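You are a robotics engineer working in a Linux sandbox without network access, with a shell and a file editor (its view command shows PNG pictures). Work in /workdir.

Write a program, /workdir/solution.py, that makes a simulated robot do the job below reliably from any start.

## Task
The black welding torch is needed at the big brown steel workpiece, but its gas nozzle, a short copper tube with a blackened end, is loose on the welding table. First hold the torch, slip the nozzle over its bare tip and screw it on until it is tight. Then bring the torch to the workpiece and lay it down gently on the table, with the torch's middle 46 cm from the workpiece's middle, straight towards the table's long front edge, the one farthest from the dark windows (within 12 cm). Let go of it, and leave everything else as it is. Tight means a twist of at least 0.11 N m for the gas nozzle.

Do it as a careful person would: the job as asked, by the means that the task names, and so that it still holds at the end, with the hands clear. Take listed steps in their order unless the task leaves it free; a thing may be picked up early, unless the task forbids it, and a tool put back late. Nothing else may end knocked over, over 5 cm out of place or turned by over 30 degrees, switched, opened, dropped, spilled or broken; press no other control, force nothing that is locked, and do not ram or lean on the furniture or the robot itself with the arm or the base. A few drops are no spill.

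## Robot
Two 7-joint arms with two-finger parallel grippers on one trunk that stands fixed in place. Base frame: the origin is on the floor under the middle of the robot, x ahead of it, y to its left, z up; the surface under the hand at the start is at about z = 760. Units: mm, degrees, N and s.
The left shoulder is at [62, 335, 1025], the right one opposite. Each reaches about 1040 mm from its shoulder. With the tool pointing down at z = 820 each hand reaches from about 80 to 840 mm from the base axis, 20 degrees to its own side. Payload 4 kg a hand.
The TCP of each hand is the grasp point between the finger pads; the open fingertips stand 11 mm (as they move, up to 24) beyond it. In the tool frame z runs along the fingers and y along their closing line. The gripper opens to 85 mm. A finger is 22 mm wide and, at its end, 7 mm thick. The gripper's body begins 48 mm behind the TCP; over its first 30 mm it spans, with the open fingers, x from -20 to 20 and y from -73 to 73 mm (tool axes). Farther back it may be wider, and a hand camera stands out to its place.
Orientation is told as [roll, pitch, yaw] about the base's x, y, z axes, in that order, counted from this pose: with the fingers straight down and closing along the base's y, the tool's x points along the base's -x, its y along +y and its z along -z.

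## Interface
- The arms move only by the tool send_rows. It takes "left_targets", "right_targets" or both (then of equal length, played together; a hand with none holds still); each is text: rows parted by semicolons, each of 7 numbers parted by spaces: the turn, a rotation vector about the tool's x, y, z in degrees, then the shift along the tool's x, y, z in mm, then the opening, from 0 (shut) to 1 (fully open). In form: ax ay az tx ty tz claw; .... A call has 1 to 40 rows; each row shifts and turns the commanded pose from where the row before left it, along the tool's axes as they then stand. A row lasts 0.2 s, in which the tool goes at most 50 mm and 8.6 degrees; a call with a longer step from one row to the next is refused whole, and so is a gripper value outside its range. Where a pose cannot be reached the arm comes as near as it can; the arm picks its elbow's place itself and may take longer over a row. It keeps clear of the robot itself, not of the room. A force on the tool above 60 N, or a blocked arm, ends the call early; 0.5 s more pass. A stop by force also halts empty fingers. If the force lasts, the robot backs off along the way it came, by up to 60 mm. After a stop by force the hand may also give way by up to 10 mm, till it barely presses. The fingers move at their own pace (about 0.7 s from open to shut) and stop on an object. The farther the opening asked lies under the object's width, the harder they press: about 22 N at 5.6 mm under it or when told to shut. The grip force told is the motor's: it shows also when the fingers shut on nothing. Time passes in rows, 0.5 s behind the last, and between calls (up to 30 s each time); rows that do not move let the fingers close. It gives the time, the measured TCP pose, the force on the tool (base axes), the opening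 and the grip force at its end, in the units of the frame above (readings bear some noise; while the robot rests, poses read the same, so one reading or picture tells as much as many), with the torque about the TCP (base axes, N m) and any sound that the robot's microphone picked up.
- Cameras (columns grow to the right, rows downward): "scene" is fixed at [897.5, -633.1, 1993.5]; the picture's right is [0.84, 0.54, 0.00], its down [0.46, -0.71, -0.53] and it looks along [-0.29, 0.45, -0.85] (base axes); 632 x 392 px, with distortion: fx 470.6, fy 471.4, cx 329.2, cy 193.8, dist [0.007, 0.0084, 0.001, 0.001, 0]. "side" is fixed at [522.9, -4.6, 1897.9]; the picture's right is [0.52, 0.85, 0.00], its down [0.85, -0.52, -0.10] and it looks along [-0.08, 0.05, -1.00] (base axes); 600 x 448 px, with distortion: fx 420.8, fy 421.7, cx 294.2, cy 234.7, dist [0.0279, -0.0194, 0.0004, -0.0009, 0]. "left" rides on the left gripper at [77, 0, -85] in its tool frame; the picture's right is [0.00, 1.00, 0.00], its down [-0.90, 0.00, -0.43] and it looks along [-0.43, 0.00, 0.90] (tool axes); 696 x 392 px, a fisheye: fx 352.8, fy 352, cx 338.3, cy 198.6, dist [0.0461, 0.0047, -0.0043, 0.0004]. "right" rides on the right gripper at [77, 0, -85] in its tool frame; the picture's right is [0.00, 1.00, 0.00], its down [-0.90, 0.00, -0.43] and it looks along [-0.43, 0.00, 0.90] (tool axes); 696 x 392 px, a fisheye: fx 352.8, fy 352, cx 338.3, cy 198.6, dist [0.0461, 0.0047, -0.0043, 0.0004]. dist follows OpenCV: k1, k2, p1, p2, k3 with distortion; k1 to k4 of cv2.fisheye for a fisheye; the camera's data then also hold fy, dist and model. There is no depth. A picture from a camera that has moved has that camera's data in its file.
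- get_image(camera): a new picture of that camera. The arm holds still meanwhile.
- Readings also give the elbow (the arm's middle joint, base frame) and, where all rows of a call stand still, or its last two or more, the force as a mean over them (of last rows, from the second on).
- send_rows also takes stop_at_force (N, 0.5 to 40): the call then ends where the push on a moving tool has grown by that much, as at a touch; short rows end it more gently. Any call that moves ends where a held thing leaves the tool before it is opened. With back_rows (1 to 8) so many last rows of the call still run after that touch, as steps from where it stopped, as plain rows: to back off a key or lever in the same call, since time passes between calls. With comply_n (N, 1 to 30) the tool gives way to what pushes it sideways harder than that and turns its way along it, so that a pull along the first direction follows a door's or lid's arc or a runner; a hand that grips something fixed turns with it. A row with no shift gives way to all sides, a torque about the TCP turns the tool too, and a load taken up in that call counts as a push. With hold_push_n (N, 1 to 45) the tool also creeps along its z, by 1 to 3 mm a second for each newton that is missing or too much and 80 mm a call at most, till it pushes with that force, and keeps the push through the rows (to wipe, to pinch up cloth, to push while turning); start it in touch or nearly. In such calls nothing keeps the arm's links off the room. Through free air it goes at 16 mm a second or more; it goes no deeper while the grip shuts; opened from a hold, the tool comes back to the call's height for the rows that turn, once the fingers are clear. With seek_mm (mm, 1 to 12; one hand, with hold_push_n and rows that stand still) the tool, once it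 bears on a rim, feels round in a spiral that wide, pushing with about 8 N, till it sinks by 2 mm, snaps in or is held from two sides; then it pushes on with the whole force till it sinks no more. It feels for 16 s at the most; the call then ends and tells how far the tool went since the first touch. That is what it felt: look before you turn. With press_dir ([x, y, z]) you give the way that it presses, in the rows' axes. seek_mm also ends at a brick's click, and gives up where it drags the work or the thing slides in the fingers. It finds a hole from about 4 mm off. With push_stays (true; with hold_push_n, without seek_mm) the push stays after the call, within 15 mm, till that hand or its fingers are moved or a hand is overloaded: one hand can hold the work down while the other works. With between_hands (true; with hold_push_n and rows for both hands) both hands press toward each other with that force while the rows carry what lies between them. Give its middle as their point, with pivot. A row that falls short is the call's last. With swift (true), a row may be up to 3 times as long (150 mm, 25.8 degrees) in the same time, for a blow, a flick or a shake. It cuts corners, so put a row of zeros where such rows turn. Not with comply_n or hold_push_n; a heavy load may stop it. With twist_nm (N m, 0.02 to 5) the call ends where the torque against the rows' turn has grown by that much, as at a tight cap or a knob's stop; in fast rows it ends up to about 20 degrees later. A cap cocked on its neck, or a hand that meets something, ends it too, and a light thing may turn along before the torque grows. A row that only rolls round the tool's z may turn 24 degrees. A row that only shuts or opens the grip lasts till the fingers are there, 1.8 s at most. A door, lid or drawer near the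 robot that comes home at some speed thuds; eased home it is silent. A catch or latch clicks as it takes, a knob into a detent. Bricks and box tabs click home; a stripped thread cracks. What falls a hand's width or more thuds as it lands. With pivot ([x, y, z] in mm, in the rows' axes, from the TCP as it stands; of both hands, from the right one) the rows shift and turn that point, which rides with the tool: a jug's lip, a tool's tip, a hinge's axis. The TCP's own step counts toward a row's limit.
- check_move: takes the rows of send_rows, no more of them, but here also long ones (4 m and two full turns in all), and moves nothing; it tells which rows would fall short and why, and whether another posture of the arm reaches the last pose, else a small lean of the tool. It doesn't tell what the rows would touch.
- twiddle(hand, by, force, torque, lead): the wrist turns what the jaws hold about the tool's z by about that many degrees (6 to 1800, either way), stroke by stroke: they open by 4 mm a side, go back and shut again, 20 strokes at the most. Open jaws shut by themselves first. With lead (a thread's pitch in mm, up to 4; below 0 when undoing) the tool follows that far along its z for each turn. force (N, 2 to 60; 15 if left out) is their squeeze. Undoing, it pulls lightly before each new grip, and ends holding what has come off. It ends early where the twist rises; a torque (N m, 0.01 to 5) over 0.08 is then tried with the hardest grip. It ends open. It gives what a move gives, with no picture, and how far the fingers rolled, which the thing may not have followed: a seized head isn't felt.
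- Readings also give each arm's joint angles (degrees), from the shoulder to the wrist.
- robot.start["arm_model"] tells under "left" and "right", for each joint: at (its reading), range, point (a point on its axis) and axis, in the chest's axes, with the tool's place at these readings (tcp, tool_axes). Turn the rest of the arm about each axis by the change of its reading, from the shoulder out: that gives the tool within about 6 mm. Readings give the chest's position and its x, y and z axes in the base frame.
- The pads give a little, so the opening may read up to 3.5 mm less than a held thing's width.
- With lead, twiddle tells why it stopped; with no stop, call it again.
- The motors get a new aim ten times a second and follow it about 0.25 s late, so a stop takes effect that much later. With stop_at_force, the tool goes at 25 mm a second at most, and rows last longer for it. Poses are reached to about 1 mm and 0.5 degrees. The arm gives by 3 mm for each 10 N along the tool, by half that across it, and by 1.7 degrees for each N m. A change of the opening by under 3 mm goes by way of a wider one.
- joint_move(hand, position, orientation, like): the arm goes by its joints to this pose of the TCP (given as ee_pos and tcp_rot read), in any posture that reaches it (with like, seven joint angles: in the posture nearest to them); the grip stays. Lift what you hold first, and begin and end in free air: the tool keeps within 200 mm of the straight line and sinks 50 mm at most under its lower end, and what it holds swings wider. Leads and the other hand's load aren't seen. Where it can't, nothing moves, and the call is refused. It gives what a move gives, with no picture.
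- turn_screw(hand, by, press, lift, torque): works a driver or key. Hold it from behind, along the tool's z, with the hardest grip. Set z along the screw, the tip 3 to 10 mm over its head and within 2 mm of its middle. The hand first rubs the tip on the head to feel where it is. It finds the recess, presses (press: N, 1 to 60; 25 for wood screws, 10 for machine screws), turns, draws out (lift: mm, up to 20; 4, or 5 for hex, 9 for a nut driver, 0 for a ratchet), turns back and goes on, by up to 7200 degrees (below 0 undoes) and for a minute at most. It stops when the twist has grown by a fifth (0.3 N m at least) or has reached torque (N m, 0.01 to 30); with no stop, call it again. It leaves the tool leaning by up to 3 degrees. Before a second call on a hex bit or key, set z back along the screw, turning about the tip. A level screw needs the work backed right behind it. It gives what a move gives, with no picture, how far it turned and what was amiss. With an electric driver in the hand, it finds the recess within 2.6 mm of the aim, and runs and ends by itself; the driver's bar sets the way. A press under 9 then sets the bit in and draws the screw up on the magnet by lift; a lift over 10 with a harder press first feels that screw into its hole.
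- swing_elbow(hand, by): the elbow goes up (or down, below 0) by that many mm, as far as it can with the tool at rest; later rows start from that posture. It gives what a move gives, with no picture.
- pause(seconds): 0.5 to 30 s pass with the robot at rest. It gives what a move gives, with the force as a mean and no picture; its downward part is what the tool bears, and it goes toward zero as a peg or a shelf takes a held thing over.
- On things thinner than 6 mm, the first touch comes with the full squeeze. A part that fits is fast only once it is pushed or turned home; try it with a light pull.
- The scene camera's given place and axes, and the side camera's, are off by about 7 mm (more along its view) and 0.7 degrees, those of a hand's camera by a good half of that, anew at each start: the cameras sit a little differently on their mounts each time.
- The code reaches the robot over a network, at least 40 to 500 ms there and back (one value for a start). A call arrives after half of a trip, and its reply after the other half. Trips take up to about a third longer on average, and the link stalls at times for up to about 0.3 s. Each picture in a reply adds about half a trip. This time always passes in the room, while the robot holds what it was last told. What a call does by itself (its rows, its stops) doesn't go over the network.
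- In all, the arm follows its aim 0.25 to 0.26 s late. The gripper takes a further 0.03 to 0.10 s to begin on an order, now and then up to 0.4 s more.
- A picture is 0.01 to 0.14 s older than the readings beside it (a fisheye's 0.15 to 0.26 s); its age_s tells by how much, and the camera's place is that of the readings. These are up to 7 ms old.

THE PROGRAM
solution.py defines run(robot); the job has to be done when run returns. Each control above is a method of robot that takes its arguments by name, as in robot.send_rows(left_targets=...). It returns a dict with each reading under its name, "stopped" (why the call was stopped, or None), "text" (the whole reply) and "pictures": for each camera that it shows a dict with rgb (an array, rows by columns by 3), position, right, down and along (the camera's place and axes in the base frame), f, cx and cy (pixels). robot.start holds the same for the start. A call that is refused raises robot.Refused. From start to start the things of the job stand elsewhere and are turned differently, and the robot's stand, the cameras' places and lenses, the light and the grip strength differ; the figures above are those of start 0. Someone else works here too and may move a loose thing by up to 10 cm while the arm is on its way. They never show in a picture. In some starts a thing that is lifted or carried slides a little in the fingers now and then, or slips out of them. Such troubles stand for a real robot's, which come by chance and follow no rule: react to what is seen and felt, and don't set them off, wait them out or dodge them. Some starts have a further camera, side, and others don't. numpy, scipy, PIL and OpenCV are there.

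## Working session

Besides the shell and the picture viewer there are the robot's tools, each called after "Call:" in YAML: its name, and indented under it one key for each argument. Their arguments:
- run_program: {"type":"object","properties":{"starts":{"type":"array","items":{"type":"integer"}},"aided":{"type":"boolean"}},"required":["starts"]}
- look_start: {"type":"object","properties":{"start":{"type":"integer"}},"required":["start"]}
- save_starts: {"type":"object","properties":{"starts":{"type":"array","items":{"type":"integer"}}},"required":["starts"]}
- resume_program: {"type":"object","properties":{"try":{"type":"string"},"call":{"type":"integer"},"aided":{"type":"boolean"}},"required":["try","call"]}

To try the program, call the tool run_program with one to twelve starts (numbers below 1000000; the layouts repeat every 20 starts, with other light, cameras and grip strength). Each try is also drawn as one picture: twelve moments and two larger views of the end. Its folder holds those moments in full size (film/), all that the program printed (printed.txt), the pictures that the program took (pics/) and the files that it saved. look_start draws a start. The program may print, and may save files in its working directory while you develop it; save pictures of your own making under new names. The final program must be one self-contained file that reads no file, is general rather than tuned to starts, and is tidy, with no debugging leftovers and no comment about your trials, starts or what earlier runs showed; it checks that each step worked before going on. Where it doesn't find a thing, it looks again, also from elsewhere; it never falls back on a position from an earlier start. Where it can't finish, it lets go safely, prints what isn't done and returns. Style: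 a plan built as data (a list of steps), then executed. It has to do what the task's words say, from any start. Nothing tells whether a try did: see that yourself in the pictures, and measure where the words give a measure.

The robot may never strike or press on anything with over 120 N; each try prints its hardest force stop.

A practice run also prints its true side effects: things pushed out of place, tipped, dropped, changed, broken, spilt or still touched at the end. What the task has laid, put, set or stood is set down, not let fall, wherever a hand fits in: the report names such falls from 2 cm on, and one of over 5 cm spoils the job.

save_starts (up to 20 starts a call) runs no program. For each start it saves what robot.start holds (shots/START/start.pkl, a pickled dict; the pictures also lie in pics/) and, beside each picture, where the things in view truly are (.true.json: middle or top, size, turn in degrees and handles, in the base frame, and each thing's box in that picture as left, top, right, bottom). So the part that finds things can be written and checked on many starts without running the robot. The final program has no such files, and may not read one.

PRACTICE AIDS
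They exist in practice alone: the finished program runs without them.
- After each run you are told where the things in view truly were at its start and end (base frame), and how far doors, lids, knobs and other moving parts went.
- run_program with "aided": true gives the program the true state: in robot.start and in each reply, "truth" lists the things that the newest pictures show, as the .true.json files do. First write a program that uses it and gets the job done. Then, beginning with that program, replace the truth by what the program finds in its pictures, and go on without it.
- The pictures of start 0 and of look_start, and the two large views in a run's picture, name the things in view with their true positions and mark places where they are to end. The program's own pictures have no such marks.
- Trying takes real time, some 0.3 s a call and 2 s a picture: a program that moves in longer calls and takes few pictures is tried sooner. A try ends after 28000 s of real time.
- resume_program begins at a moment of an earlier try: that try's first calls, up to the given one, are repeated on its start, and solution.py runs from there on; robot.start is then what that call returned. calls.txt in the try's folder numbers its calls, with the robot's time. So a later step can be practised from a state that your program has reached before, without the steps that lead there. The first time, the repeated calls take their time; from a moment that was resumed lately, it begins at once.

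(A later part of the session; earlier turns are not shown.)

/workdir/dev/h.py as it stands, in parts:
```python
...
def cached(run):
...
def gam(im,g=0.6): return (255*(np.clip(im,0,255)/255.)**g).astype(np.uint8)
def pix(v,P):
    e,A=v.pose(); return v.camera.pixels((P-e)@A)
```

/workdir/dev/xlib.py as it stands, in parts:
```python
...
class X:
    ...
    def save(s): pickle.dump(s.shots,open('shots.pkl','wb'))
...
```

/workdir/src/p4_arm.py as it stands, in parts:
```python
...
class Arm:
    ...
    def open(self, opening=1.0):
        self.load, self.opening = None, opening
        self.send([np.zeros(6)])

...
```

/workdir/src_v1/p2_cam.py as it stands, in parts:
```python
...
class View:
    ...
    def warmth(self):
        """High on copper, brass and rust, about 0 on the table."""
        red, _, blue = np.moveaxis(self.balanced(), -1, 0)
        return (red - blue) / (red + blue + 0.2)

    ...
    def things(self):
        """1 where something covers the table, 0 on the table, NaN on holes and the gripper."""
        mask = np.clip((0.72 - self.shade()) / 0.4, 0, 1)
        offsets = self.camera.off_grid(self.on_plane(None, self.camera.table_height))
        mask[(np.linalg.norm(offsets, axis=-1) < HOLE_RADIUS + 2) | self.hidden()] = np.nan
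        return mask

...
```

```bash
cd /workdir && sed -n '22,50p' runs/034_start1/log.txt | cut -c1-330; echo; sed -n '25,42p;96,145p' runs/034_start2/log.txt | cut -c1-300
```

```text
22 53.9 get_image right p[630.7, -219.3, 923.2] r[0.0, 0.0, -134.7] F[0.22, -0.13, 0.01] T[-0.04, 0.03, -0.03] w22.9,85.5 J[-7.4, 48.5, -40.2, 65.5, 29.9, 75.8, 15.4] E[368.5, -379.2, 1304.9] []
23 56.0 send_rows right p[607.0, -249.5, 837.9] r[0.0, 0.0, -134.7] F[0.22, -0.13, 0.01] T[-0.01, -0.04, -0.02] w22.9,85.5 J[-11.4, 50.5, -37.6, 79.2, 32.4, 61.3, 13.6] E[373.6, -398.7, 1294.2] []
24 57.0 pause left p[469.9, 193.0, 979.7] r[89.9, 45.1, 179.8] F[-0.07, -0.04, -0.83] T[0.03, -0.01, 0.02] w22.9,85.5 J[-26.6, 53.7, -5.4, 106.5, -66.4, 94.0, 115.1] E[360.2, 486.0, 1273.3] []
25 57.0 get_image right p[606.9, -249.4, 838.1] r[0.0, 0.0, -134.7] F[0.3, 0.25, -0.02] T[0.0, -0.03, 0.0] w22.9,85.5 J[-11.4, 50.5, -37.6, 79.2, 32.4, 61.3, 13.6] E[373.6, -398.7, 1294.2] []
26 61.1 send_rows right p[605.3, -245.9, 784.2] r[0.0, -0.1, -134.6] F[0.3, 0.25, -0.02] T[0.0, -0.03, 0.01] w22.9,69.4 J[-9.9, 54.5, -34.8, 81.7, 34.7, 54.9, 11.5] E[394.6, -395.0, 1270.3] []
27 62.7 send_rows right p[605.9, -245.3, 785.2] r[0.0, -0.1, -134.7] F[0.44, -1.63, 0.26] T[0.15, -0.25, 0.02] w22.9,37.0 J[-9.8, 54.4, -34.8, 81.6, 34.6, 54.9, 11.4] E[395.8, -394.1, 1273.7] []
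28 65.0 send_rows right p[606.4, -245.2, 943.0] r[0.4, 0.4, -135.1] F[0.44, -1.63, 0.26] T[-0.08, -0.08, 0.0] w22.9,0.0 J[-11.5, 43.3, -40.3, 71.7, 27.7, 73.9, 16.7] E[337.7, -392.0, 1333.6] ['stopped in row 8 (right hand): the held thing left the tool; the commanded pose is now the measured one']
29 66.5 send_rows right p[606.1, -245.8, 940.8] r[0.3, 0.2, -135.1] F[-0.07, -0.07, -0.15] T[0.0, 0.01, -0.01] w22.9,85.0 J[-11.4, 43.5, -40.2, 71.7, 27.7, 74.0, 16.7] E[338.3, -392.8, 1333.3] []
30 71.3 joint_move right p[538.2, -186.6, 960.2] r[0.1, -0.1, -40.8] F[-0.07, -0.07, -0.15] T[0.02, 0.02, -0.01] w22.9,85.0 J[-13.4, 40.5, -54.8, 81.6, 33.5, 74.8, 95.7] E[319.8, -399.6, 1348.6] []
31 72.4 pause left p[469.9, 193.0, 979.7] r[89.9, 45.1, 179.8] F[0.0, -0.15, -0.53] T[0.05, -0.01, 0.0] w22.9,85.0 J[-26.6, 53.7, -5.4, 106.5, -66.4, 94.0, 115.1] E[360.2, 486.0, 1273.3] []
32 72.4 get_image right p[538.2, -186.7, 960.0] r[0.1, -0.1, -40.8] F[0.31, -0.15, -0.25] T[-0.01, -0.02, -0.02] w22.9,85.0 J[-13.4, 40.6, -54.8, 81.6, 33.5, 74.8, 95.7] E[319.8, -399.6, 1348.6] []
33 78.5 joint_move right p[617.5, -201.6, 922.7] r[-0.1, -0.3, -140.3] F[0.31, -0.15, -0.25] T[-0.01, -0.01, 0.0] w22.9,85.0 J[-7.2, 48.5, -43.6, 67.6, 32.2, 75.8, 5.7] E[365.2, -375.7, 1307.4] []
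34 79.6 pause left p[469.9, 193.0, 979.7] r[89.9, 45.1, 179.8] F[-0.07, 0.07, -0.74] T[0.01, 0.01, 0.0] w22.9,85.0 J[-26.6, 53.7, -5.4, 106.5, -66.4, 94.0, 115.1] E[359.8, 485.8, 1271.8] []
35 79.6 get_image right p[617.5, -201.7, 923.2] r[0.0, -0.2, -140.3] F[0.02, -0.07, -0.15] T[0.01, 0.0, 0.0] w22.9,85.0 J[-7.2, 48.4, -43.6, 67.7, 32.2, 75.8, 5.7] E[367.7, -375.5, 1307.4] []
36 81.7 send_rows right p[589.0, -230.0, 837.6] r[-0.1, 0.5, -140.8] F[0.02, -0.07, -0.15] T[0.02, 0.02, 0.01] w22.9,85.0 J[-11.6, 49.7, -40.8, 83.1, 34.9, 59.8, 2.6] E[369.6, -399.2, 1300.1] []
37 82.8 pause left p[469.9, 192.9, 979.7] r[89.9, 45.1, 179.8] F[0.35, 0.06, -0.74] T[0.03, -0.01, -0.02] w22.9,85.0 J[-26.6, 53.7, -5.4, 106.5, -66.4, 93.9, 115.1] E[362.4, 486.4, 1272.5] []
38 82.8 get_image right p[588.8, -229.5, 838.0] r[-0.1, 0.4, -140.8] F[0.32, -0.19, 0.05] T[-0.03, 0.0, -0.01] w22.9,85.0 J[-11.5, 49.7, -40.8, 83.1, 34.9, 59.8, 2.6] E[374.2, -401.1, 1303.8] []
39 86.8 send_rows right p[588.8, -228.1, 784.8] r[0.3, 0.1, -140.8] F[0.32, -0.19, 0.05] T[0.0, -0.02, 0.01] w22.9,69.0 J[-10.2, 54.3, -38.7, 85.2, 39.0, 54.3, -0.8] E[393.7, -396.9, 1272.2] []
40 88.5 send_rows right p[589.0, -228.3, 784.9] r[0.3, 0.1, -140.9] F[0.27, -1.28, 0.37] T[0.01, 0.06, 0.03] w22.9,37.2 J[-10.1, 54.2, -38.7, 85.1, 38.9, 54.4, -0.9] E[392.8, -398.5, 1276.8] []
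41 90.7 send_rows right p[594.9, -226.8, 959.3] r[-0.2, -0.3, -141.6] F[0.27, -1.28, 0.37] T[0.04, 0.15, -0.25] w22.9,37.2 J[-11.4, 43.2, -44.9, 70.8, 29.6, 77.7, 6.8] E[337.1, -389.6, 1335.9] []
42 94.8 send_rows right p[606.4, -262.0, 961.9] r[-19.7, 0.5, 135.5] F[0.27, -1.28, 0.37] T[-0.2, -0.17, 0.11] w22.9,37.2 J[-22.1, 31.4, -33.5, 89.5, 6.1, 47.9, -53.0] E[256.2, -416.1, 1384.6] []
43 96.0 send_rows left p[466.9, 100.5, 976.9] r[82.0, 44.9, 175.1] F[-0.45, 0.09, -0.66] T[0.02, -0.01, 0.05] w22.9,37.2 J[-17.3, 48.7, -8.8, 113.7, -75.9, 81.8, 116.2] E[358.9, 428.7, 1300.1] []
44 97.0 pause left p[467.1, 100.4, 976.7] r[82.1, 44.9, 175.2] F[0.0, -0.1, -0.52] T[-0.01, -0.03, -0.03] w22.9,37.2 J[-17.3, 48.7, -8.8, 113.7, -76.0, 81.8, 116.2] E[359.4, 429.1, 1303.5] []
45 97.0 get_image left p[467.1, 100.4, 976.7] r[82.1, 44.9, 175.2] F[0.0, -0.1, -0.52] T[-0.01, -0.03, -0.03] w22.9,37.2 J[-17.3, 48.7, -8.8, 113.7, -76.0, 81.8, 116.2] E[359.4, 429.1, 1303.5] []
46 100.3 send_rows left p[463.6, 101.6, 977.9] r[81.7, -44.7, -173.2] F[0.0, -0.1, -0.52] T[-0.01, 0.01, 0.01] w21.9,37.2 J[-12.7, 47.6, -1.8, 114.8, -77.8, 86.3, 27.4] E[363.1, 404.9, 1309.5] []
47 101.4 pause left p[463.7, 101.7, 978.1] r[81.8, -44.5, -173.2] F[0.11, 0.39, -0.68] T[0.01, 0.01, 0.01] w21.9,37.2 J[-12.8, 47.5, -1.9, 114.8, -77.8, 86.3, 27.5] E[361.7, 404.4, 1308.2] []
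48 101.4 get_image left p[463.7, 101.7, 978.1] r[81.8, -44.5, -173.2] F[0.11, 0.39, -0.68] T[0.01, 0.01, 0.01] w21.9,37.2 J[-12.8, 47.5, -1.9, 114.8, -77.8, 86.3, 27.5] E[361.7, 404.4, 1308.2] []
49 105.0 send_rows left p[469.4, 80.8, 966.1] r[-80.9, -49.7, -7.0] F[0.11, 0.39, -0.68] T[0.02, 0.0, 0.0] w0.0,37.2 J[-6.8, 49.5, 2.2, 113.2, -80.9, 88.4, -56.8] E[378.5, 373.7, 1295.4] ['heard: thud', 'stopped in row 12 (left hand): the held thing left the tool; the commanded pose is now the measured one']
50 106.6 send_rows left p[469.6, 80.4, 965.6] r[-80.9, -49.6, -7.1] F[0.02, 0.01, 0.22] T[0.01, -0.04, -0.03] w85.2,37.2 J[-6.7, 49.6, 2.2, 113.1, -80.9, 88.4, -56.9] E[380.3, 372.3, 1296.8] []

25 64.7 get_image right p[603.3, -294.8, 837.4] r[0.2, 0.0, -134.5] F[-0.11, 0.13, 0.28] T[0.02, 0.02, 0.02] w22.7,85.2 J[-14.0, 48.0, -32.4, 81.6, 28.1, 58.4, 20.9] E[362.5, -412.6, 1307.7] []
26 69.9 send_rows right p[604.8, -294.3, 781.3] r[-0.3, 0.1, -134.5] F[-0.11, 0.13, 0.28] T[-0.04, -0.03, 0.0] w22.7,69.4 J[-12.9, 52.8, -30.0, 83.2, 29.9, 52.2, 19.8] E[382.7, -411.3, 1281.9] []
27 71.9 send_rows right p[606.2, -295.3, 782.9] r[0.0, 0.0, -134.9] F[1.6, -1.4, 1.71] T[-0.04, 0.12, 0.03] w22.7,36.9 J[-12.8, 52.6, -29.7, 83.1, 29.9, 52.2, 19.4] E[381.5, -407.3, 1283.0] []
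28 74.2 send_rows right p[607.9, -295.5, 912.4] r[0.1, 0.1, -134.8] F[1.6, -1.4, 1.71] T[0.05, -0.02, -0.02] w22.7,0.0 J[-14.4, 43.4, -34.2, 75.1, 24.5, 68.7, 23.9] E[333.9, -407.8, 1330.8] ['stopped in row 8 (right hand): the held thing left the tool; the commanded pose is now the measured one']
29 76.1 send_rows right p[607.5, -294.9, 910.0] r[-0.1, -0.1, -134.8] F[-0.21, 0.09, 0.13] T[0.0, 0.03, -0.03] w22.7,85.1 J[-14.4, 43.6, -34.2, 75.2, 24.5, 68.6, 23.9] E[336.5, -410.3, 1332.6] []
30 80.9 joint_move right p[545.6, -231.1, 960.3] r[0.2, 0.1, -45.9] F[-0.21, 0.09, 0.13] T[0.0, -0.01, 0.02] w22.7,85.1 J[-18.3, 39.4, -53.1, 82.4, 31.8, 73.8, 96.9] E[305.5, -419.2, 1353.4] []
31 82.2 pause left p[469.8, 192.9, 980.1] r[90.3, 45.1, -179.9] F[-0.03, -0.13, -0.81] T[0.0, 0.01, 0.01] w22.7,85.1 J[-26.3, 53.9, -4.9, 106.5, -66.6, 94.5, 115.4] E[360.8, 485.2, 1272.7] []
32 82.2 get_image right p[545.7, -231.0, 960.2] r[0.2, 0.1, -45.9] F[-0.11, 0.23, 0.1] T[0.01, -0.01, 0.01] w22.7,85.1 J[-18.3, 39.4, -53.1, 82.4, 31.7, 73.8, 96.9] E[305.5, -419.2, 1353.4] []
33 88.5 joint_move right p[626.8, -263.7, 922.4] r[0.1, -0.1, -133.3] F[-0.11, 0.23, 0.1] T[0.03, 0.02, 0.05] w22.7,85.1 J[-10.1, 45.7, -34.5, 68.5, 25.2, 73.0, 23.2] E[352.1, -389.2, 1322.5] []
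34 89.9 pause left p[469.8, 192.9, 980.1] r[90.3, 45.1, -179.9] F[0.13, -0.03, -0.47] T[-0.01, -0.02, -0.01] w22.7,85.1 J[-26.3, 53.9, -4.9, 106.5, -66.6, 94.5, 115.4] E[360.8, 485.2, 1272.7] []
35 89.9 get_image right p[626.8, -263.6, 922.3] r[0.1, -0.1, -133.3] F[0.25, 0.19, -0.04] T[-0.03, 0.03, -0.03] w22.7,85.1 J[-10.1, 45.7, -34.5, 68.6, 25.2, 73.0, 23.2] E[354.6, -386.4, 1319.1] []
36 93.2 send_rows right p[603.6, -292.8, 836.0] r[0.0, 0.0, -135.2] F[0.25, 0.19, -0.04] T[-0.02, 0.04, 0.01] w22.7,85.1 J[-13.5, 48.1, -31.6, 81.4, 27.3, 58.3, 20.7] E[361.1, -408.7, 1309.1] []
37 94.6 pause left p[469.9, 192.8, 980.1] r[90.3, 45.1, -179.9] F[-0.24, 0.14, -0.54] T[0.02, 0.0, -0.02] w22.7,85.1 J[-26.3, 53.9, -4.9, 106.5, -66.6, 94.5, 115.4] E[360.8, 485.2, 1272.7] []
38 94.6 get_image right p[603.8, -292.9, 836.3] r[0.0, 0.0, -135.2] F[-0.11, -0.04, -0.12] T[0.0, -0.01, -0.05] w22.7,85.1 J[-13.5, 48.1, -31.7, 81.4, 27.3, 58.3, 20.7] E[361.1, -408.7, 1309.1] []
39 99.7 send_rows right p[605.5, -290.2, 781.1] r[-0.1, 0.0, -135.2] F[-0.11, -0.04, -0.12] T[-0.03, 0.0, -0.02] w22.7,69.2 J[-12.5, 53.0, -30.3, 83.1, 30.6, 52.2, 18.0] E[383.8, -408.9, 1278.9] []
40 101.7 send_rows right p[606.4, -290.7, 783.1] r[0.1, 0.1, -135.2] F[1.09, -0.52, 2.26] T[0.02, 0.08, 0.05] w22.7,36.8 J[-12.6, 52.8, -30.3, 83.1, 30.6, 52.2, 18.0] E[382.4, -410.7, 1278.2] []
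41 104.2 send_rows right p[606.0, -293.1, 960.5] r[-0.2, -0.1, -135.7] F[1.09, -0.52, 2.26] T[0.05, 0.17, -0.23] w22.7,37.1 J[-14.8, 41.1, -36.6, 70.4, 23.7, 76.0, 23.7] E[322.8, -406.4, 1346.2] []
42 108.8 send_rows right p[608.6, -265.1, 959.9] r[-20.2, 0.6, 135.5] F[1.09, -0.52, 2.26] T[-0.15, -0.19, 0.12] w22.7,37.1 J[-15.1, 29.3, -21.3, 90.0, -4.1, 47.2, -44.2] E[255.2, -386.8, 1391.3] []
96 256.0 joint_move left p[606.4, -15.5, 922.0] r[0.0, 0.0, 118.3] F[-0.05, -0.06, -0.11] T[0.02, -0.03, 0.01] w84.7,85.2 J[32.1, 52.9, -0.3, 45.7, 0.3, 81.4, 29.4] E[345.3, 156.4, 1278.0] []
97 257.3 pause left p[606.4, -15.2, 922.4] r[0.0, 0.1, 118.3] F[-0.18, 0.05, -0.09] T[-0.01, 0.01, 0.01] w84.7,85.2 J[32.0, 52.8, -0.4, 45.8, 0.3, 81.3, 29.4] E[347.5, 156.7, 1278.1] []
98 257.3 get_image left p[606.4, -15.2, 922.4] r[0.0, 0.1, 118.3] F[-0.18, 0.05, -0.09] T[-0.01, 0.01, 0.01] w84.7,85.2 J[32.0, 52.8, -0.4, 45.8, 0.3, 81.3, 29.4] E[347.5, 156.7, 1278.1] []
99 260.3 send_rows left p[585.6, 16.5, 840.3] r[0.0, 0.1, 118.3] F[-0.18, 0.05, -0.09] T[0.04, 0.02, 0.0] w84.7,85.2 J[30.2, 51.4, -1.0, 64.6, 0.8, 63.9, 30.6] E[347.3, 168.8, 1287.1] []
100 261.6 pause left p[585.5, 16.7, 839.8] r[0.0, 0.0, 118.3] F[-0.28, 0.1, -0.03] T[0.01, 0.02, -0.01] w84.7,85.2 J[30.2, 51.5, -0.9, 64.5, 0.8, 64.0, 30.5] E[347.3, 168.8, 1287.1] []
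101 261.6 get_image left p[585.5, 16.7, 839.8] r[0.0, 0.0, 118.3] F[-0.28, 0.1, -0.03] T[0.01, 0.02, -0.01] w84.7,85.2 J[30.2, 51.5, -0.9, 64.5, 0.8, 64.0, 30.5] E[347.3, 168.8, 1287.1] []
102 266.4 send_rows left p[584.9, 20.3, 782.9] r[0.0, 0.0, 117.8] F[-0.28, 0.1, -0.03] T[-0.01, 0.03, -0.02] w69.1,85.2 J[29.8, 55.4, -1.2, 67.8, 1.2, 56.9, 31.1] E[363.7, 161.6, 1265.9] []
103 267.9 send_rows left p[584.7, 19.9, 782.9] r[0.1, 0.0, 117.9] F[-0.9, -0.56, 0.53] T[0.1, 0.08, 0.07] w37.6,85.2 J[29.8, 55.4, -1.2, 67.6, 1.1, 57.0, 31.0] E[363.7, 162.2, 1262.8] []
104 269.7 send_rows left p[587.1, 20.0, 885.1] r[-0.3, 0.2, 117.8] F[-0.9, -0.56, 0.53] T[0.05, 0.0, 0.01] w38.1,85.2 J[29.7, 48.5, -1.6, 61.8, 1.5, 69.3, 30.9] E[334.4, 180.8, 1301.6] ['heard: thud']
105 270.8 send_rows left p[587.2, 25.3, 880.7] r[-0.2, -0.3, 117.6] F[-0.9, -0.56, 0.53] T[-0.25, 0.15, 0.0] w0.1,85.2 J[29.3, 48.7, -1.7, 62.2, 1.7, 69.2, 31.3] E[339.3, 179.8, 1302.4] ['stopped in row 2 (left hand): the held thing left the tool; the commanded pose is now the measured one']
106 272.5 send_rows left p[585.6, 22.1, 880.6] r[0.0, -0.1, 117.4] F[0.01, 0.07, 0.02] T[0.03, 0.01, -0.01] w85.3,85.2 J[29.4, 48.7, -1.9, 62.2, 1.6, 69.2, 31.4] E[337.3, 179.6, 1304.1] []
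107 273.8 send_rows left p[586.9, 22.4, 910.5] r[0.0, -0.1, 117.4] F[0.01, 0.07, 0.02] T[0.01, 0.03, 0.01] w85.3,85.2 J[29.3, 47.4, -2.0, 59.3, 1.6, 73.4, 31.5] E[334.8, 183.6, 1309.9] []
108 274.9 send_rows right p[430.1, -399.4, 1059.3] r[-0.2, -0.2, 90.2] F[-0.24, 0.04, 0.23] T[0.04, -0.02, -0.02] w85.3,85.2 J[-46.7, 14.0, -45.2, 92.4, 9.9, 77.7, -89.5] E[124.3, -403.9, 1434.8] []
109 279.8 joint_move left p[502.4, -4.7, 960.6] r[0.0, 0.2, 19.6] F[0.23, -0.02, -0.3] T[-0.01, 0.01, 0.01] w85.3,85.2 J[19.8, 41.6, -34.4, 68.6, 22.5, 76.4, 107.9] E[324.2, 241.8, 1343.1] []
110 281.1 pause left p[502.3, -4.9, 960.5] r[0.0, 0.2, 19.6] F[0.18, -0.37, -0.21] T[-0.01, -0.02, 0.03] w85.3,85.2 J[19.8, 41.6, -34.4, 68.5, 22.5, 76.4, 107.9] E[323.0, 243.4, 1340.6] []
111 281.1 get_image left p[502.3, -4.9, 960.5] r[0.0, 0.2, 19.6] F[0.18, -0.37, -0.21] T[-0.01, -0.02, 0.03] w85.3,85.2 J[19.8, 41.6, -34.4, 68.5, 22.5, 76.4, 107.9] E[323.0, 243.4, 1340.6] []
112 287.8 joint_move left p[631.5, -42.1, 922.9] r[0.2, -0.2, 132.4] F[0.18, -0.37, -0.21] T[0.03, 0.02, 0.01] w85.3,85.2 J[37.2, 61.3, 19.5, 28.4, -17.1, 91.9, 19.6] E[358.6, 112.9, 1224.8] []
113 289.2 pause left p[631.4, -42.2, 923.0] r[0.2, -0.2, 132.3] F[-0.05, -0.1, -0.11] T[0.0, 0.03, -0.05] w85.3,85.2 J[37.2, 61.3, 19.4, 28.4, -17.1, 91.9, 19.6] E[358.6, 112.9, 1224.8] []
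114 289.2 get_image left p[631.4, -42.2, 923.0] r[0.2, -0.2, 132.3] F[-0.05, -0.1, -0.11] T[0.0, 0.03, -0.05] w85.3,85.2 J[37.2, 61.3, 19.4, 28.4, -17.1, 91.9, 19.6] E[358.6, 112.9, 1224.8] []
115 292.3 send_rows left p[609.2, -11.9, 837.9] r[-0.1, 0.3, 132.8] F[-0.05, -0.1, -0.11] T[0.01, 0.02, -0.01] w85.3,85.2 J[39.0, 56.9, 18.4, 54.5, -16.3, 70.4, 24.0] E[339.4, 112.3, 1254.3] []
116 293.6 pause left p[609.3, -11.7, 837.7] r[-0.1, 0.3, 132.8] F[0.41, -0.09, 0.01] T[-0.01, 0.01, 0.01] w85.3,85.2 J[39.0, 56.9, 18.4, 54.5, -16.3, 70.5, 24.0] E[339.4, 112.3, 1254.3] []
117 293.6 get_image left p[609.3, -11.7, 837.7] r[-0.1, 0.3, 132.8] F[0.41, -0.09, 0.01] T[-0.01, 0.01, 0.01] w85.3,85.2 J[39.0, 56.9, 18.4, 54.5, -16.3, 70.5, 24.0] E[339.4, 112.3, 1254.3] []
118 298.7 send_rows left p[609.0, -7.9, 783.2] r[-0.1, 0.2, 132.8] F[0.41, -0.09, 0.01] T[0.02, 0.01, -0.01] w69.1,85.2 J[38.6, 60.2, 17.3, 57.8, -16.7, 63.8, 24.8] E[349.9, 105.0, 1230.7] []
119 300.6 send_rows left p[608.8, -8.6, 784.1] r[-0.1, -0.1, 132.9] F[-0.81, -1.64, 1.33] T[-0.14, -0.12, 0.01] w37.5,85.2 J[38.7, 60.4, 17.3, 57.2, -16.6, 64.5, 24.5] E[350.4, 103.3, 1231.4] []
120 302.9 send_rows left p[611.9, -7.9, 881.4] r[0.0, 0.2, 132.9] F[-0.81, -1.64, 1.33] T[0.0, 0.0, -0.04] w0.1,85.2 J[37.9, 54.6, 17.5, 50.7, -14.6, 76.2, 23.1] E[337.1, 122.6, 1266.9] ['stopped in row 4 (left hand): the held thing left the tool; the commanded pose is now the measured one']
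121 304.8 send_rows left p[611.9, -8.0, 881.3] r[0.0, 0.2, 132.9] F[-0.03, -0.34, 0.3] T[0.01, 0.04, 0.02] w85.2,85.2 J[37.9, 54.6, 17.5, 50.7, -14.6, 76.2, 23.1] E[337.1, 122.6, 1266.9] []
122 306.1 send_rows left p[612.7, -8.4, 911.2] r[0.0, 0.3, 132.9] F[-0.03, -0.34, 0.3] T[-0.02, 0.03, 0.03] w85.2,85.2 J[37.5, 53.5, 17.4, 47.4, -14.2, 80.4, 22.5] E[331.4, 128.6, 1271.9] []
123 307.1 send_rows right p[430.0, -399.5, 1059.4] r[-0.2, -0.2, 90.2] F[-0.34, 0.08, -0.21] T[0.01, 0.01, -0.03] w85.2,85.2 J[-46.7, 14.0, -45.1, 92.4, 9.9, 77.6, -89.5] E[124.3, -403.9, 1434.8] []
124 312.1 joint_move left p[429.5, 400.3, 1060.6] r[-0.1, 0.2, 89.9] F[-0.31, -0.15, -0.08] T[-0.01, -0.03, -0.01] w85.2,85.2 J[-13.9, 9.6, -3.2, 93.3, 0.3, 77.1, 100.7] E[124.9, 349.3, 1436.9] []
125 322.5 joint_move right p[526.9, 21.9, 960.2] r[0.0, 0.0, -19.5] F[-0.34, 0.08, -0.21] T[-0.01, 0.01, 0.01] w85.2,85.2 J[12.1, 56.7, -68.7, 60.0, 51.1, 90.8, 94.6] E[400.4, -262.8, 1262.8] []
126 323.8 pause left p[429.8, 400.1, 1060.4] r[-0.1, 0.2, 89.9] F[-0.04, -0.2, 0.2] T[0.01, 0.01, 0.02] w85.2,85.2 J[-13.8, 9.6, -3.2, 93.2, 0.3, 77.1, 100.7] E[129.7, 352.0, 1437.2] []
127 323.8 get_image right p[526.9, 21.8, 960.3] r[0.0, 0.0, -19.5] F[-0.05, 0.2, -0.3] T[0.0, 0.02, -0.02] w85.2,85.2 J[12.0, 56.6, -68.7, 60.0, 51.1, 90.7, 94.6] E[405.2, -267.5, 1260.7] []
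128 335.4 joint_move right p[430.5, -400.0, 1059.8] r[-0.1, 0.2, 90.1] F[-0.05, 0.2, -0.3] T[0.0, -0.02, -0.01] w85.2,85.2 J[-46.6, 14.2, -45.6, 92.2, 10.5, 77.9, -90.2] E[121.3, -409.1, 1435.7] []
129 340.5 joint_move left p[638.6, -35.1, 922.0] r[0.2, 0.0, 133.8] F[-0.04, -0.2, 0.2] T[-0.01, -0.01, 0.03] w85.2,85.2 J[35.4, 61.5, 15.7, 27.6, -14.0, 91.7, 18.0] E[366.3, 120.2, 1222.0] []
130 341.9 pause left p[638.6, -34.9, 922.4] r[0.2, 0.0, 133.8] F[0.26, -0.01, 0.05] T[-0.04, -0.01, -0.01] w85.2,85.2 J[35.4, 61.5, 15.7, 27.7, -14.0, 91.7, 18.1] E[366.3, 120.2, 1222.0] []
131 341.9 get_image left p[638.6, -34.9, 922.4] r[0.2, 0.0, 133.8] F[0.26, -0.01, 0.05] T[-0.04, -0.01, -0.01] w85.2,85.2 J[35.4, 61.5, 15.7, 27.7, -14.0, 91.7, 18.1] E[366.3, 120.2, 1222.0] []
132 345.0 send_rows left p[618.2, -6.9, 837.3] r[-0.2, -0.1, 133.8] F[0.26, -0.01, 0.05] T[-0.02, -0.02, -0.02] w85.2,85.2 J[37.8, 58.0, 17.6, 52.0, -15.4, 71.9, 22.9] E[342.7, 116.5, 1244.4] []
133 346.4 pause left p[618.5, -6.7, 837.5] r[-0.2, -0.1, 133.8] F[-0.19, 0.09, 0.06] T[0.0, -0.02, 0.02] w85.2,85.2 J[37.7, 58.0, 17.6, 51.9, -15.4, 72.0, 22.9] E[342.7, 116.5, 1244.4] []
134 346.4 get_image left p[618.5, -6.7, 837.5] r[-0.2, -0.1, 133.8] F[-0.19, 0.09, 0.06] T[0.0, -0.02, 0.02] w85.2,85.2 J[37.7, 58.0, 17.6, 51.9, -15.4, 72.0, 22.9] E[342.7, 116.5, 1244.4] []
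135 351.8 send_rows left p[619.5, -7.3, 783.3] r[-0.2, -0.2, 133.8] F[-0.19, 0.09, 0.06] T[0.02, -0.01, -0.03] w69.2,85.2 J[37.5, 61.7, 16.6, 54.2, -15.7, 66.0, 23.3] E[358.3, 108.1, 1221.6] []
136 353.8 send_rows left p[619.6, -8.1, 783.9] r[-0.1, -0.2, 133.8] F[-1.37, -0.53, 1.03] T[-0.11, -0.06, 0.23] w37.2,85.2 J[37.5, 61.8, 16.6, 54.0, -15.8, 66.2, 23.2] E[358.3, 108.1, 1221.6] []
137 355.4 send_rows left p[616.9, -8.9, 874.8] r[0.1, -0.4, 133.0] F[-1.37, -0.53, 1.03] T[-0.04, -0.08, -0.29] w37.2,85.2 J[37.1, 56.2, 16.4, 48.4, -13.9, 77.3, 22.5] E[343.9, 122.1, 1255.8] []
138 359.1 send_rows left p[653.7, 333.8, 893.3] r[-0.3, 0.4, 72.3] F[-1.37, -0.53, 1.03] T[-0.1, -0.14, 1.03] w37.2,85.2 J[0.6, 45.5, 2.8, 66.2, -2.7, 68.1, 110.1] E[359.1, 331.7, 1318.2] []
139 360.8 send_rows left p[653.8, 337.7, 818.6] r[-0.2, 0.6, 72.3] F[-1.37, -0.53, 1.03] T[-0.3, -0.03, 0.99] w37.6,85.2 J[-0.2, 50.6, 1.9, 70.8, -2.4, 58.7, 110.4] E[383.8, 338.2, 1293.7] []
140 363.4 send_rows left p[657.1, 337.2, 790.5] r[-0.7, -0.1, 72.4] F[-1.37, -0.53, 1.03] T[-0.11, -0.19, 1.0] w37.6,85.2 J[0.0, 52.7, 1.9, 72.1, -2.0, 54.5, 109.8] E[395.2, 335.4, 1276.3] []
141 366.0 send_rows left p[656.8, 335.5, 789.9] r[-1.0, 0.4, 73.4] F[0.61, -2.63, -1.78] T[-0.02, 0.07, -0.12] w85.0,85.2 J[-0.2, 52.7, 1.7, 72.3, -2.4, 54.2, 109.2] E[396.6, 339.2, 1277.5] ["left hand out of reach, approached as far as the arm can: row 1 (row 1: the arm can't take that pose from th
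142 367.9 send_rows left p[655.3, 340.9, 909.0] r[-1.1, 0.3, 73.7] F[0.61, -2.63, -1.78] T[-0.04, 0.04, -0.01] w85.0,85.2 J[-1.0, 44.3, 0.9, 65.6, -1.3, 69.1, 108.5] E[351.1, 337.3, 1323.8] []
143 369.3 pause left p[655.3, 340.8, 908.5] r[-1.1, 0.3, 73.7] F[-0.14, -0.41, 0.11] T[0.02, -0.02, -0.01] w85.0,85.2 J[-1.0, 44.4, 0.9, 65.5, -1.3, 69.1, 108.5] E[352.6, 343.6, 1324.7] []
144 369.3 get_image left p[655.3, 340.8, 908.5] r[-1.1, 0.3, 73.7] F[-0.14, -0.41, 0.11] T[0.02, -0.02, -0.01] w85.0,85.2 J[-1.0, 44.4, 0.9, 65.5, -1.3, 69.1, 108.5] E[352.6, 343.6, 1324.7] []
```

```bash
cd /workdir && cat runs/034_start5/printed.txt | cut -c1-260; sed -n '22,34p;78,120p' runs/034_start5/log.txt | cut -c1-260; ls runs/034_start5 runs/034_start5/film
```

```text
Step: find the workpiece
   # call 0 clock 0.0
   # pic 3 4.8 left G [[615.0, -237.0, 779.0]] mid [521.0, -277.0, 771.0] noz None None
   # find_workpiece [770.16 334.   759.68]
   # pic 6 9.1 left G [[615.0, -237.0, 779.0]] mid [521.0, -277.0, 771.0] noz [550.0, 20.0, 793.0] 0
   # find_workpiece [768.77 377.24 759.7 ]
   # pic 9 16.8 right G [[615.0, -237.0, 779.0]] mid [521.0, -277.0, 771.0] noz [550.0, 20.0, 793.0] 0
   # find_nozzle (array([549.62,  12.58, 792.7 ]), array([0., 0., 1.]))
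   # find_torch (array([ 613.5 , -240.85,  778.2 ]), np.float64(-134.2), 'bend', np.float64(-1.0))
Step: take the nozzle
   # call 9 clock 16.8
   # pic 12 25.3 left G [[615.0, -237.0, 779.0]] mid [521.0, -277.0, 771.0] noz [550.0, 20.0, 793.0] 0
   # find_nozzle (array([549.51,  19.11, 792.64]), array([0., 0., 1.]))
   # pic 15 29.1 left G [[615.0, -237.0, 779.0]] mid [521.0, -277.0, 771.0] noz [550.0, 20.0, 793.0] 0
   # find_nozzle (array([549.46,  19.16, 792.66]), array([0., 0., 1.]))
Step: hold the torch
   # call 19 clock 42.3
   # pic 22 49.8 right G [[615.0, -237.0, 779.0]] mid [521.0, -277.0, 771.0] noz [469.0, 186.0, 979.0] 90 noz in left [-1.26 -0.02  7.3 ]
   # find_torch (array([ 616.82, -237.54,  778.2 ]), np.float64(-135.1), 'bend', np.float64(-1.0))
   # pic 25 53.6 right G [[615.0, -237.0, 779.0]] mid [521.0, -277.0, 771.0] noz [469.0, 186.0, 979.0] 90 noz in left [-1.26 -0.02  7.3 ]
   # find_torch (array([ 616.14, -237.42,  778.2 ]), np.float64(-135.2), 'bend', np.float64(-1.0))
Step: slip the nozzle over the tip
   # call 29 clock 66.6
   # pic 32 69.1 left G [[621.0, -272.0, 951.0]] mid [581.0, -178.0, 956.0] noz [467.0, 92.0, 972.0] 84 noz in left [-1.37  0.35  7.99] torch in right [14.22 -0.41  8.28] ex [-1.   -0.01  0.01] ey [-0.   -0.98  0.18]
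   # pic 35 74.0 left G [[621.0, -272.0, 951.0]] mid [581.0, -177.0, 956.0] noz [468.0, 94.0, 974.0] 85 noz in left [-0.77  0.15  7.97] torch in right [14.29 -0.34  8.26] ex [-1.   -0.02  0.01] ey [-0.   -0.98  0.18]
   # find_tip (array([470.78, -77.27, 954.2 ]), array([-0.01,  1.  ,  0.08]))
   # pic 38 79.0 left G [[621.0, -272.0, 951.0]] mid [581.0, -177.0, 956.0] noz [471.0, 65.0, 966.0] 85 noz in left [-1.16  0.51  8.01] torch in right [14.29 -0.34  8.26] ex [-1.   -0.02  0.01] ey [-0.   -0.98  0.18]
   # find_tip (array([471.32, -75.61, 953.46]), array([-0.  ,  1.  ,  0.09]))
   # pic 41 83.5 left G [[621.0, -272.0, 951.0]] mid [581.0, -177.0, 956.0] noz [472.0, 67.0, 966.0] 85 noz in left [-1.22  0.44  7.6 ] torch in right [14.14 -0.34  8.26] ex [-1.   -0.02  0.01] ey [-0.   -0.98  0.18]
   # find_tip (array([471.02, -76.14, 953.49]), array([-0.  ,  1.  ,  0.08]))
   # find_held_nozzle (array([-0.7 ,  0.  , 40.65]), array([0., 0., 1.]))
   # feel 32.0 25.0 [0. 0. 0.] -> None [ 0.21  0.17 -0.14]
   # feel 8.4 -5.0 [0. 0. 0.] -> 3.2 [-0.56  2.58 -0.91]
   # feel 3.8 10.5 [0. 0. 0.] -> 5.1 [ 2.17 -2.36 -1.65]
Step: screw the nozzle tight
   # call 65 clock 126.7
   # 67 168.9 twiddle left ['fingers rolled: 338.0', 'strokes: 4', 'stopped: the twist at the wrist rose to the torque asked for']
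Step: pass the torch to the left hand
   # call 69 clock 171.9
   # pic 77 190.2 right G [[591.0, 10.0, 779.0]] mid [584.0, 113.0, 774.0] noz [524.0, 277.0, 772.0] 95
   # find_torch (array([591.21,   9.93, 778.2 ]), np.float64(116.3), 'bend', np.float64(-1.0))
Step: lay the torch down at the workpiece
   # call 77 clock 190.2
   # pic 81 201.3 left G [[591.0, 10.0, 779.0]] mid [584.0, 113.0, 774.0] noz [524.0, 277.0, 772.0] 95
   # find_torch (array([591.95,   9.33, 778.87]), np.float64(116.0), 'bend', np.float64(-1.0))
   # pic 84 205.1 left G [[591.0, 10.0, 779.0]] mid [584.0, 113.0, 774.0] noz [524.0, 277.0, 772.0] 95
   # find_torch (array([591.2 ,   9.39, 778.84]), np.float64(116.0), 'bend', np.float64(-1.0))
   # pic 94 225.1 left G [[723.0, 244.0, 779.0]] mid [728.0, 346.0, 774.0] noz [685.0, 516.0, 772.0] 95
   # find_torch (array([722.93, 243.75, 778.86]), np.float64(110.3), 'bend', np.float64(-1.0))
   # result True goal [769.47 356.32 759.69] clock 225.1 calls 94
   # calib left [-0.81 -0.04 -3.49  0.53 -0.29 -0.07] [494.5  104.74  -0.05 760.36]
   # calib right [-0.91  1.52 -5.54  0.73 -0.11  0.08] [494.15 103.16  -0.09 759.7 ]
22 49.8 get_image right p[630.3, -223.4, 923.2] r[-0.2, 0.1, -134.2] F[0.03, 0.3, 0.05] T[0.0, 0.02, -0.04] w22.2,85.4 J[-7.7, 48.2, -39.5, 65.8, 29.1, 75.5, 16.7] E[366.9, -377.4, 1309.4] []
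23 52.4 send_rows right p[606.7, -249.1, 838.7] r[0.2, 0.0, -135.2] F[0.03, 0.3, 0.05] T[-0.01, 0.0, 0.01] w22.2,85.4 J[-10.8, 49.9, -36.5, 79.5, 31.7, 60.8, 13.4] E[372.3, -398.2, 1298.2] []
24 53.6 pause left p[469.9, 193.3, 979.9] r[90.0, 44.7, 179.9] F[0.25, 0.11, -0.62] T[0.0, -0.02, 0.0] w22.2,85.4 J[-26.3, 53.7, -5.0, 106.4, -66.5, 94.4, 114.9] E[360.0, 484.5, 1272.4] []
25 53.6 get_image right p[606.5, -249.0, 838.7] r[0.2, 0.0, -135.2] F[0.14, 0.25, -0.19] T[0.03, 0.02, 0.0] w22.2,85.4 J[-10.8, 49.9, -36.5, 79.5, 31.7, 60.8, 13.4] E[373.7, -395.3, 1298.6] []
26 58.0 send_rows right p[604.9, -247.6, 782.5] r[0.2, 0.0, -135.1] F[0.14, 0.25, -0.19] T[0.01, 0.03, 0.0] w22.2,69.3 J[-9.5, 54.1, -33.6, 82.2, 34.0, 54.0, 11.4] E[391.8, -391.7, 1274.3] []
27 59.8 send_rows right p[604.6, -247.8, 783.0] r[0.1, 0.0, -135.1] F[-0.37, 1.37, 0.45] T[-0.01, 0.03, -0.09] w22.2,37.1 J[-9.6, 54.1, -33.7, 82.2, 33.9, 54.0, 11.6] E[393.1, -392.4, 1275.0] []
28 62.1 send_rows right p[603.4, -249.4, 958.8] r[-0.2, -0.3, -135.5] F[-0.37, 1.37, 0.45] T[0.03, 0.19, -0.24] w22.2,37.1 J[-11.4, 42.4, -39.7, 69.8, 26.2, 76.9, 17.9] E[332.9, -392.3, 1340.0] []
29 66.6 send_rows right p[608.8, -264.3, 958.6] r[-19.8, 0.6, 135.2] F[-0.37, 1.37, 0.45] T[-0.2, -0.16, 0.07] w22.2,37.1 J[-18.4, 30.5, -27.1, 89.7, 1.0, 47.2, -48.8] E[256.8, -401.6, 1391.3] []
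30 67.9 send_rows left p[467.8, 99.4, 973.5] r[82.0, 44.9, 175.1] F[0.17, 0.12, -0.66] T[0.01, -0.02, -0.02] w22.2,37.1 J[-16.9, 49.1, -8.4, 113.6, -76.1, 81.9, 116.6] E[362.7, 429.1, 1302.5] []
31 69.1 pause left p[468.1, 99.9, 973.5] r[82.1, 45.0, 175.2] F[0.12, 0.01, -0.6] T[0.06, 0.0, -0.03] w22.2,37.1 J[-17.0, 49.2, -8.4, 113.6, -76.1, 81.9, 116.6] E[362.7, 429.1, 1302.5] []
32 69.1 get_image left p[468.1, 99.9, 973.5] r[82.1, 45.0, 175.2] F[0.12, 0.01, -0.6] T[0.06, 0.0, -0.03] w22.2,37.1 J[-17.0, 49.2, -8.4, 113.6, -76.1, 81.9, 116.6] E[362.7, 429.1, 1302.5] []
33 72.8 send_rows left p[468.1, 102.0, 974.5] r[82.5, -44.4, -174.5] F[0.12, 0.01, -0.6] T[0.0, 0.02, 0.01] w22.2,37.1 J[-12.4, 48.8, -1.5, 113.2, -77.5, 87.3, 27.5] E[368.8, 397.8, 1299.9] []
34 74.0 pause left p[468.4, 102.0, 974.1] r[82.5, -44.3, -174.4] F[0.01, -0.05, -0.34] T[0.02, 0.0, 0.01] w22.2,37.1 J[-12.4, 48.9, -1.5, 113.1, -77.5, 87.2, 27.6] E[368.8, 397.8, 1299.9] []
78 195.8 joint_move right p[429.0, -399.9, 1060.1] r[-0.1, 0.1, 90.2] F[-0.05, -0.23, 0.04] T[0.03, -0.01, 0.02] w84.8,84.5 J[-46.9, 14.0, -45.7, 92.3, 10.3, 77.9, -89.9] E[121.1, -406.0, 1434.8] []
79 200.2 joint_move left p[601.7, -11.6, 922.6] r[0.0, -0.1, 116.4] F[-0.34, 0.17, -0.04] T[0.03, -0.02, 0.01] w84.8,84.5 J[30.2, 52.0, -5.3, 47.7, 4.3, 80.4, 29.4] E[349.0, 168.9, 1285.4] []
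80 201.3 pause left p[601.7, -11.3, 922.9] r[0.0, 0.0, 116.4] F[-0.18, 0.06, 0.07] T[-0.01, 0.0, 0.0] w84.8,84.5 J[30.2, 52.0, -5.3, 47.8, 4.3, 80.4, 29.4] E[349.0, 168.9, 1285.4] []
81 201.3 get_image left p[601.7, -11.3, 922.9] r[0.0, 0.0, 116.4] F[-0.18, 0.06, 0.07] T[-0.01, 0.0, 0.0] w84.8,84.5 J[30.2, 52.0, -5.3, 47.8, 4.3, 80.4, 29.4] E[349.0, 168.9, 1285.4] []
82 204.0 send_rows left p[586.2, 23.5, 839.8] r[-0.1, 0.0, 115.9] F[-0.18, 0.06, 0.07] T[0.0, 0.0, 0.02] w84.8,84.5 J[27.4, 51.3, -5.7, 65.3, 5.0, 63.6, 30.9] E[352.6, 185.7, 1287.2] []
83 205.1 pause left p[585.4, 23.5, 839.1] r[-0.1, 0.0, 115.9] F[-0.13, 0.29, 0.42] T[0.04, -0.01, 0.0] w84.8,84.5 J[27.5, 51.3, -5.7, 65.4, 5.0, 63.5, 30.8] E[355.4, 182.4, 1288.9] []
84 205.1 get_image left p[585.4, 23.5, 839.1] r[-0.1, 0.0, 115.9] F[-0.13, 0.29, 0.42] T[0.04, -0.01, 0.0] w84.8,84.5 J[27.5, 51.3, -5.7, 65.4, 5.0, 63.5, 30.8] E[355.4, 182.4, 1288.9] []
85 209.6 send_rows left p[584.1, 24.9, 782.5] r[0.0, -0.1, 115.9] F[-0.13, 0.29, 0.42] T[0.04, 0.02, 0.03] w68.6,84.5 J[27.5, 55.3, -5.5, 68.4, 5.5, 56.6, 30.5] E[368.7, 175.3, 1265.3] []
86 211.4 send_rows left p[583.9, 25.0, 783.3] r[0.0, 0.0, 116.1] F[-0.72, -0.89, 0.46] T[-0.18, -0.05, 0.11] w37.9,84.5 J[27.4, 55.2, -5.5, 68.5, 5.4, 56.6, 30.3] E[367.3, 176.4, 1266.9] []
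87 212.8 send_rows left p[583.5, 22.3, 878.8] r[0.0, 0.0, 116.2] F[-0.72, -0.89, 0.46] T[-0.07, -0.08, 0.24] w36.7,84.5 J[27.5, 48.7, -6.2, 63.1, 5.0, 68.5, 30.3] E[340.8, 190.0, 1303.8] []
88 216.1 send_rows left p[708.6, 291.1, 889.3] r[-0.1, 0.3, 71.7] F[-0.72, -0.89, 0.46] T[0.0, -0.13, 1.01] w36.7,84.5 J[-2.8, 55.8, -16.9, 47.8, 13.9, 77.9, 98.4] E[409.7, 352.8, 1264.7] []
89 217.6 send_rows left p[708.9, 292.6, 820.9] r[0.0, 0.8, 71.2] F[-0.72, -0.89, 0.46] T[-0.18, -0.01, 0.94] w36.7,84.5 J[-3.4, 59.7, -16.7, 52.6, 14.5, 69.6, 98.4] E[417.5, 356.0, 1239.1] []
90 220.3 send_rows left p[710.2, 293.4, 786.9] r[-0.6, -0.2, 71.1] F[-0.72, -0.89, 0.46] T[0.15, -0.3, 0.89] w37.7,84.5 J[-3.1, 61.4, -15.9, 55.4, 15.5, 64.4, 97.6] E[426.8, 356.3, 1224.8] []
91 222.2 send_rows left p[710.2, 293.4, 787.4] r[-0.5, -0.3, 70.9] F[0.27, -1.14, -1.6] T[0.04, -0.01, 0.01] w84.5,84.5 J[-3.0, 61.5, -15.9, 55.1, 15.6, 64.7, 97.7] E[426.4, 353.9, 1227.5] []
92 223.9 send_rows left p[711.2, 296.6, 908.3] r[-0.1, 0.0, 69.9] F[0.27, -1.14, -1.6] T[0.01, -0.02, 0.0] w84.5,84.5 J[-3.0, 55.5, -17.4, 44.9, 14.4, 81.0, 100.8] E[403.9, 354.5, 1265.5] []
93 225.1 pause left p[711.2, 297.0, 907.5] r[0.0, 0.0, 69.9] F[0.04, 0.1, -0.15] T[0.0, -0.02, 0.04] w84.5,84.5 J[-3.0, 55.6, -17.3, 44.9, 14.4, 81.1, 100.8] E[402.2, 354.0, 1264.5] []
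94 225.1 get_image left p[711.2, 297.0, 907.5] r[0.0, 0.0, 69.9] F[0.04, 0.1, -0.15] T[0.0, -0.02, 0.04] w84.5,84.5 J[-3.0, 55.6, -17.3, 44.9, 14.4, 81.1, 100.8] E[402.2, 354.0, 1264.5] []
runs/034_start5:
calls.txt
film
film.png
log.txt
pics
printed.txt
shots.pkl
solution.py
state_0.pkl
state_19.pkl
state_29.pkl
state_65.pkl
state_69.pkl
state_77.pkl
state_9.pkl

runs/034_start5/film:
00_0s.png
01_16s.png
02_35s.png
03_49s.png
04_60s.png
05_73s.png
06_94s.png
07_106s.png
08_120s.png
09_169s.png
10_210s.png
11_225s.png
```

View /workdir/runs/034_start5/film.png

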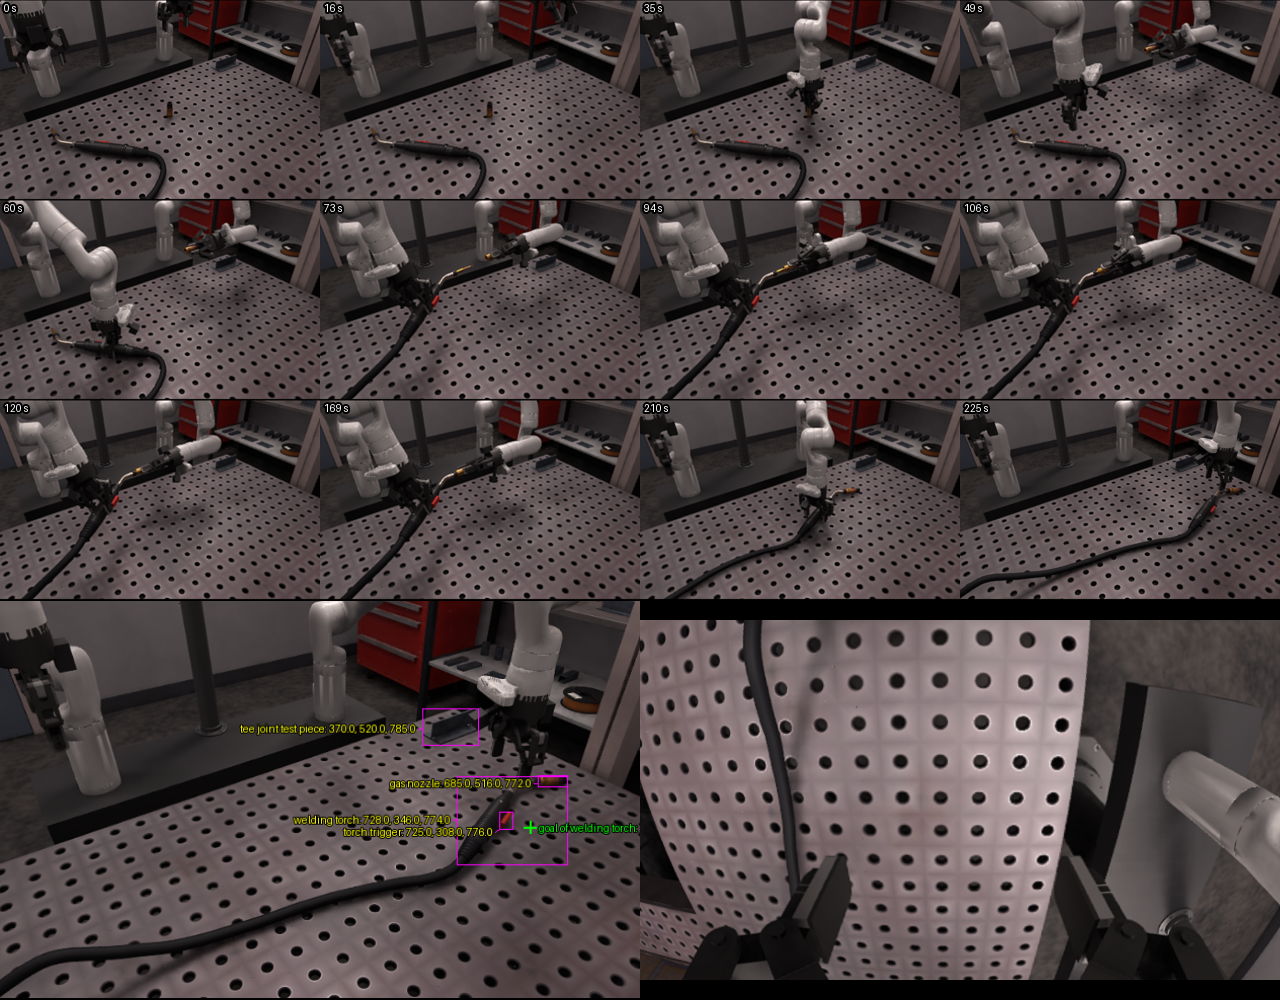

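```bash
cd /workdir && cat dev/mont.py && cat > dev/l1.py <<'E'
exec(open('/workdir/dev/h.py').read())
V=cached('034_start1')
ims=[]
for n in (65,68,71):
    v=V[n]; c=np.array(v.truth['gas nozzle']['centre'],float); p=pix(v,c).astype(int)
    print(n,p,v.camera.table_colour, v.truth['gas nozzle'])
    im=gam(v.rgb); ims.append(im)
    w=v.warmth(); m=np.maximum(v.things(), np.clip((w - 0.1) / 0.2, 0, 1))
    vis=np.dstack([np.nan_to_num(m)*255, np.nan_to_num(v.things())*255, np.isnan(m)*128+(w>0.2)*127]).astype(np.uint8)
    ims.append(vis)
from PIL import Image
Image.fromarray(np.vstack([np.hstack(ims[i:i+2]) for i in (0,2,4)])).save('dev/a.png')
E
python3 dev/l1.py
```

```text
import pickle,numpy as np,cv2,sys
def mont(ims,cols):
    h=max(i.shape[0] for i in ims); w=max(i.shape[1] for i in ims)
    rows=(len(ims)+cols-1)//cols
    out=np.zeros((rows*h,cols*w,3),np.uint8)
    for k,i in enumerate(ims):
        out[(k//cols)*h:(k//cols)*h+i.shape[0],(k%cols)*w:(k%cols)*w+i.shape[1]]=i
    return out
if __name__=='__main__':
  for cam in ['scene','right','left','side']:
    for part in range(2):
        ims=[]
        for s in range(part*10,part*10+10):
            d=pickle.load(open(f'shots/{s}/start.pkl','rb'))
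            if cam not in d['pictures']: continue
            im=d['pictures'][cam]['rgb'][:,:,::-1].copy()
            cv2.putText(im,str(s),(5,25),0,0.9,(0,255,255),2)
            ims.append(im)
        cv2.imwrite(f'dev/m_{cam}_{part}.png',mont(ims,3))
65 [269 206] [116.62 102.43 105.34] {'name': 'gas nozzle', 'centre': [465.0, 12.0, 771.0], 'size': [23.0, 23.0, 66.0], 'yaw': -8.0, 'tilt': 90, 'foot_top_z': [756.0, 786.0]}
68 [357 161] [116.62 102.43 105.34] {'name': 'gas nozzle', 'centre': [465.0, 12.0, 771.0], 'size': [23.0, 23.0, 66.0], 'yaw': -8.0, 'tilt': 90, 'foot_top_z': [756.0, 786.0]}
71 [340 106] [116.62 102.43 105.34] {'name': 'gas nozzle', 'centre': [465.0, 12.0, 771.0], 'size': [23.0, 23.0, 66.0], 'yaw': -8.0, 'tilt': 90, 'foot_top_z': [756.0, 786.0]}
```

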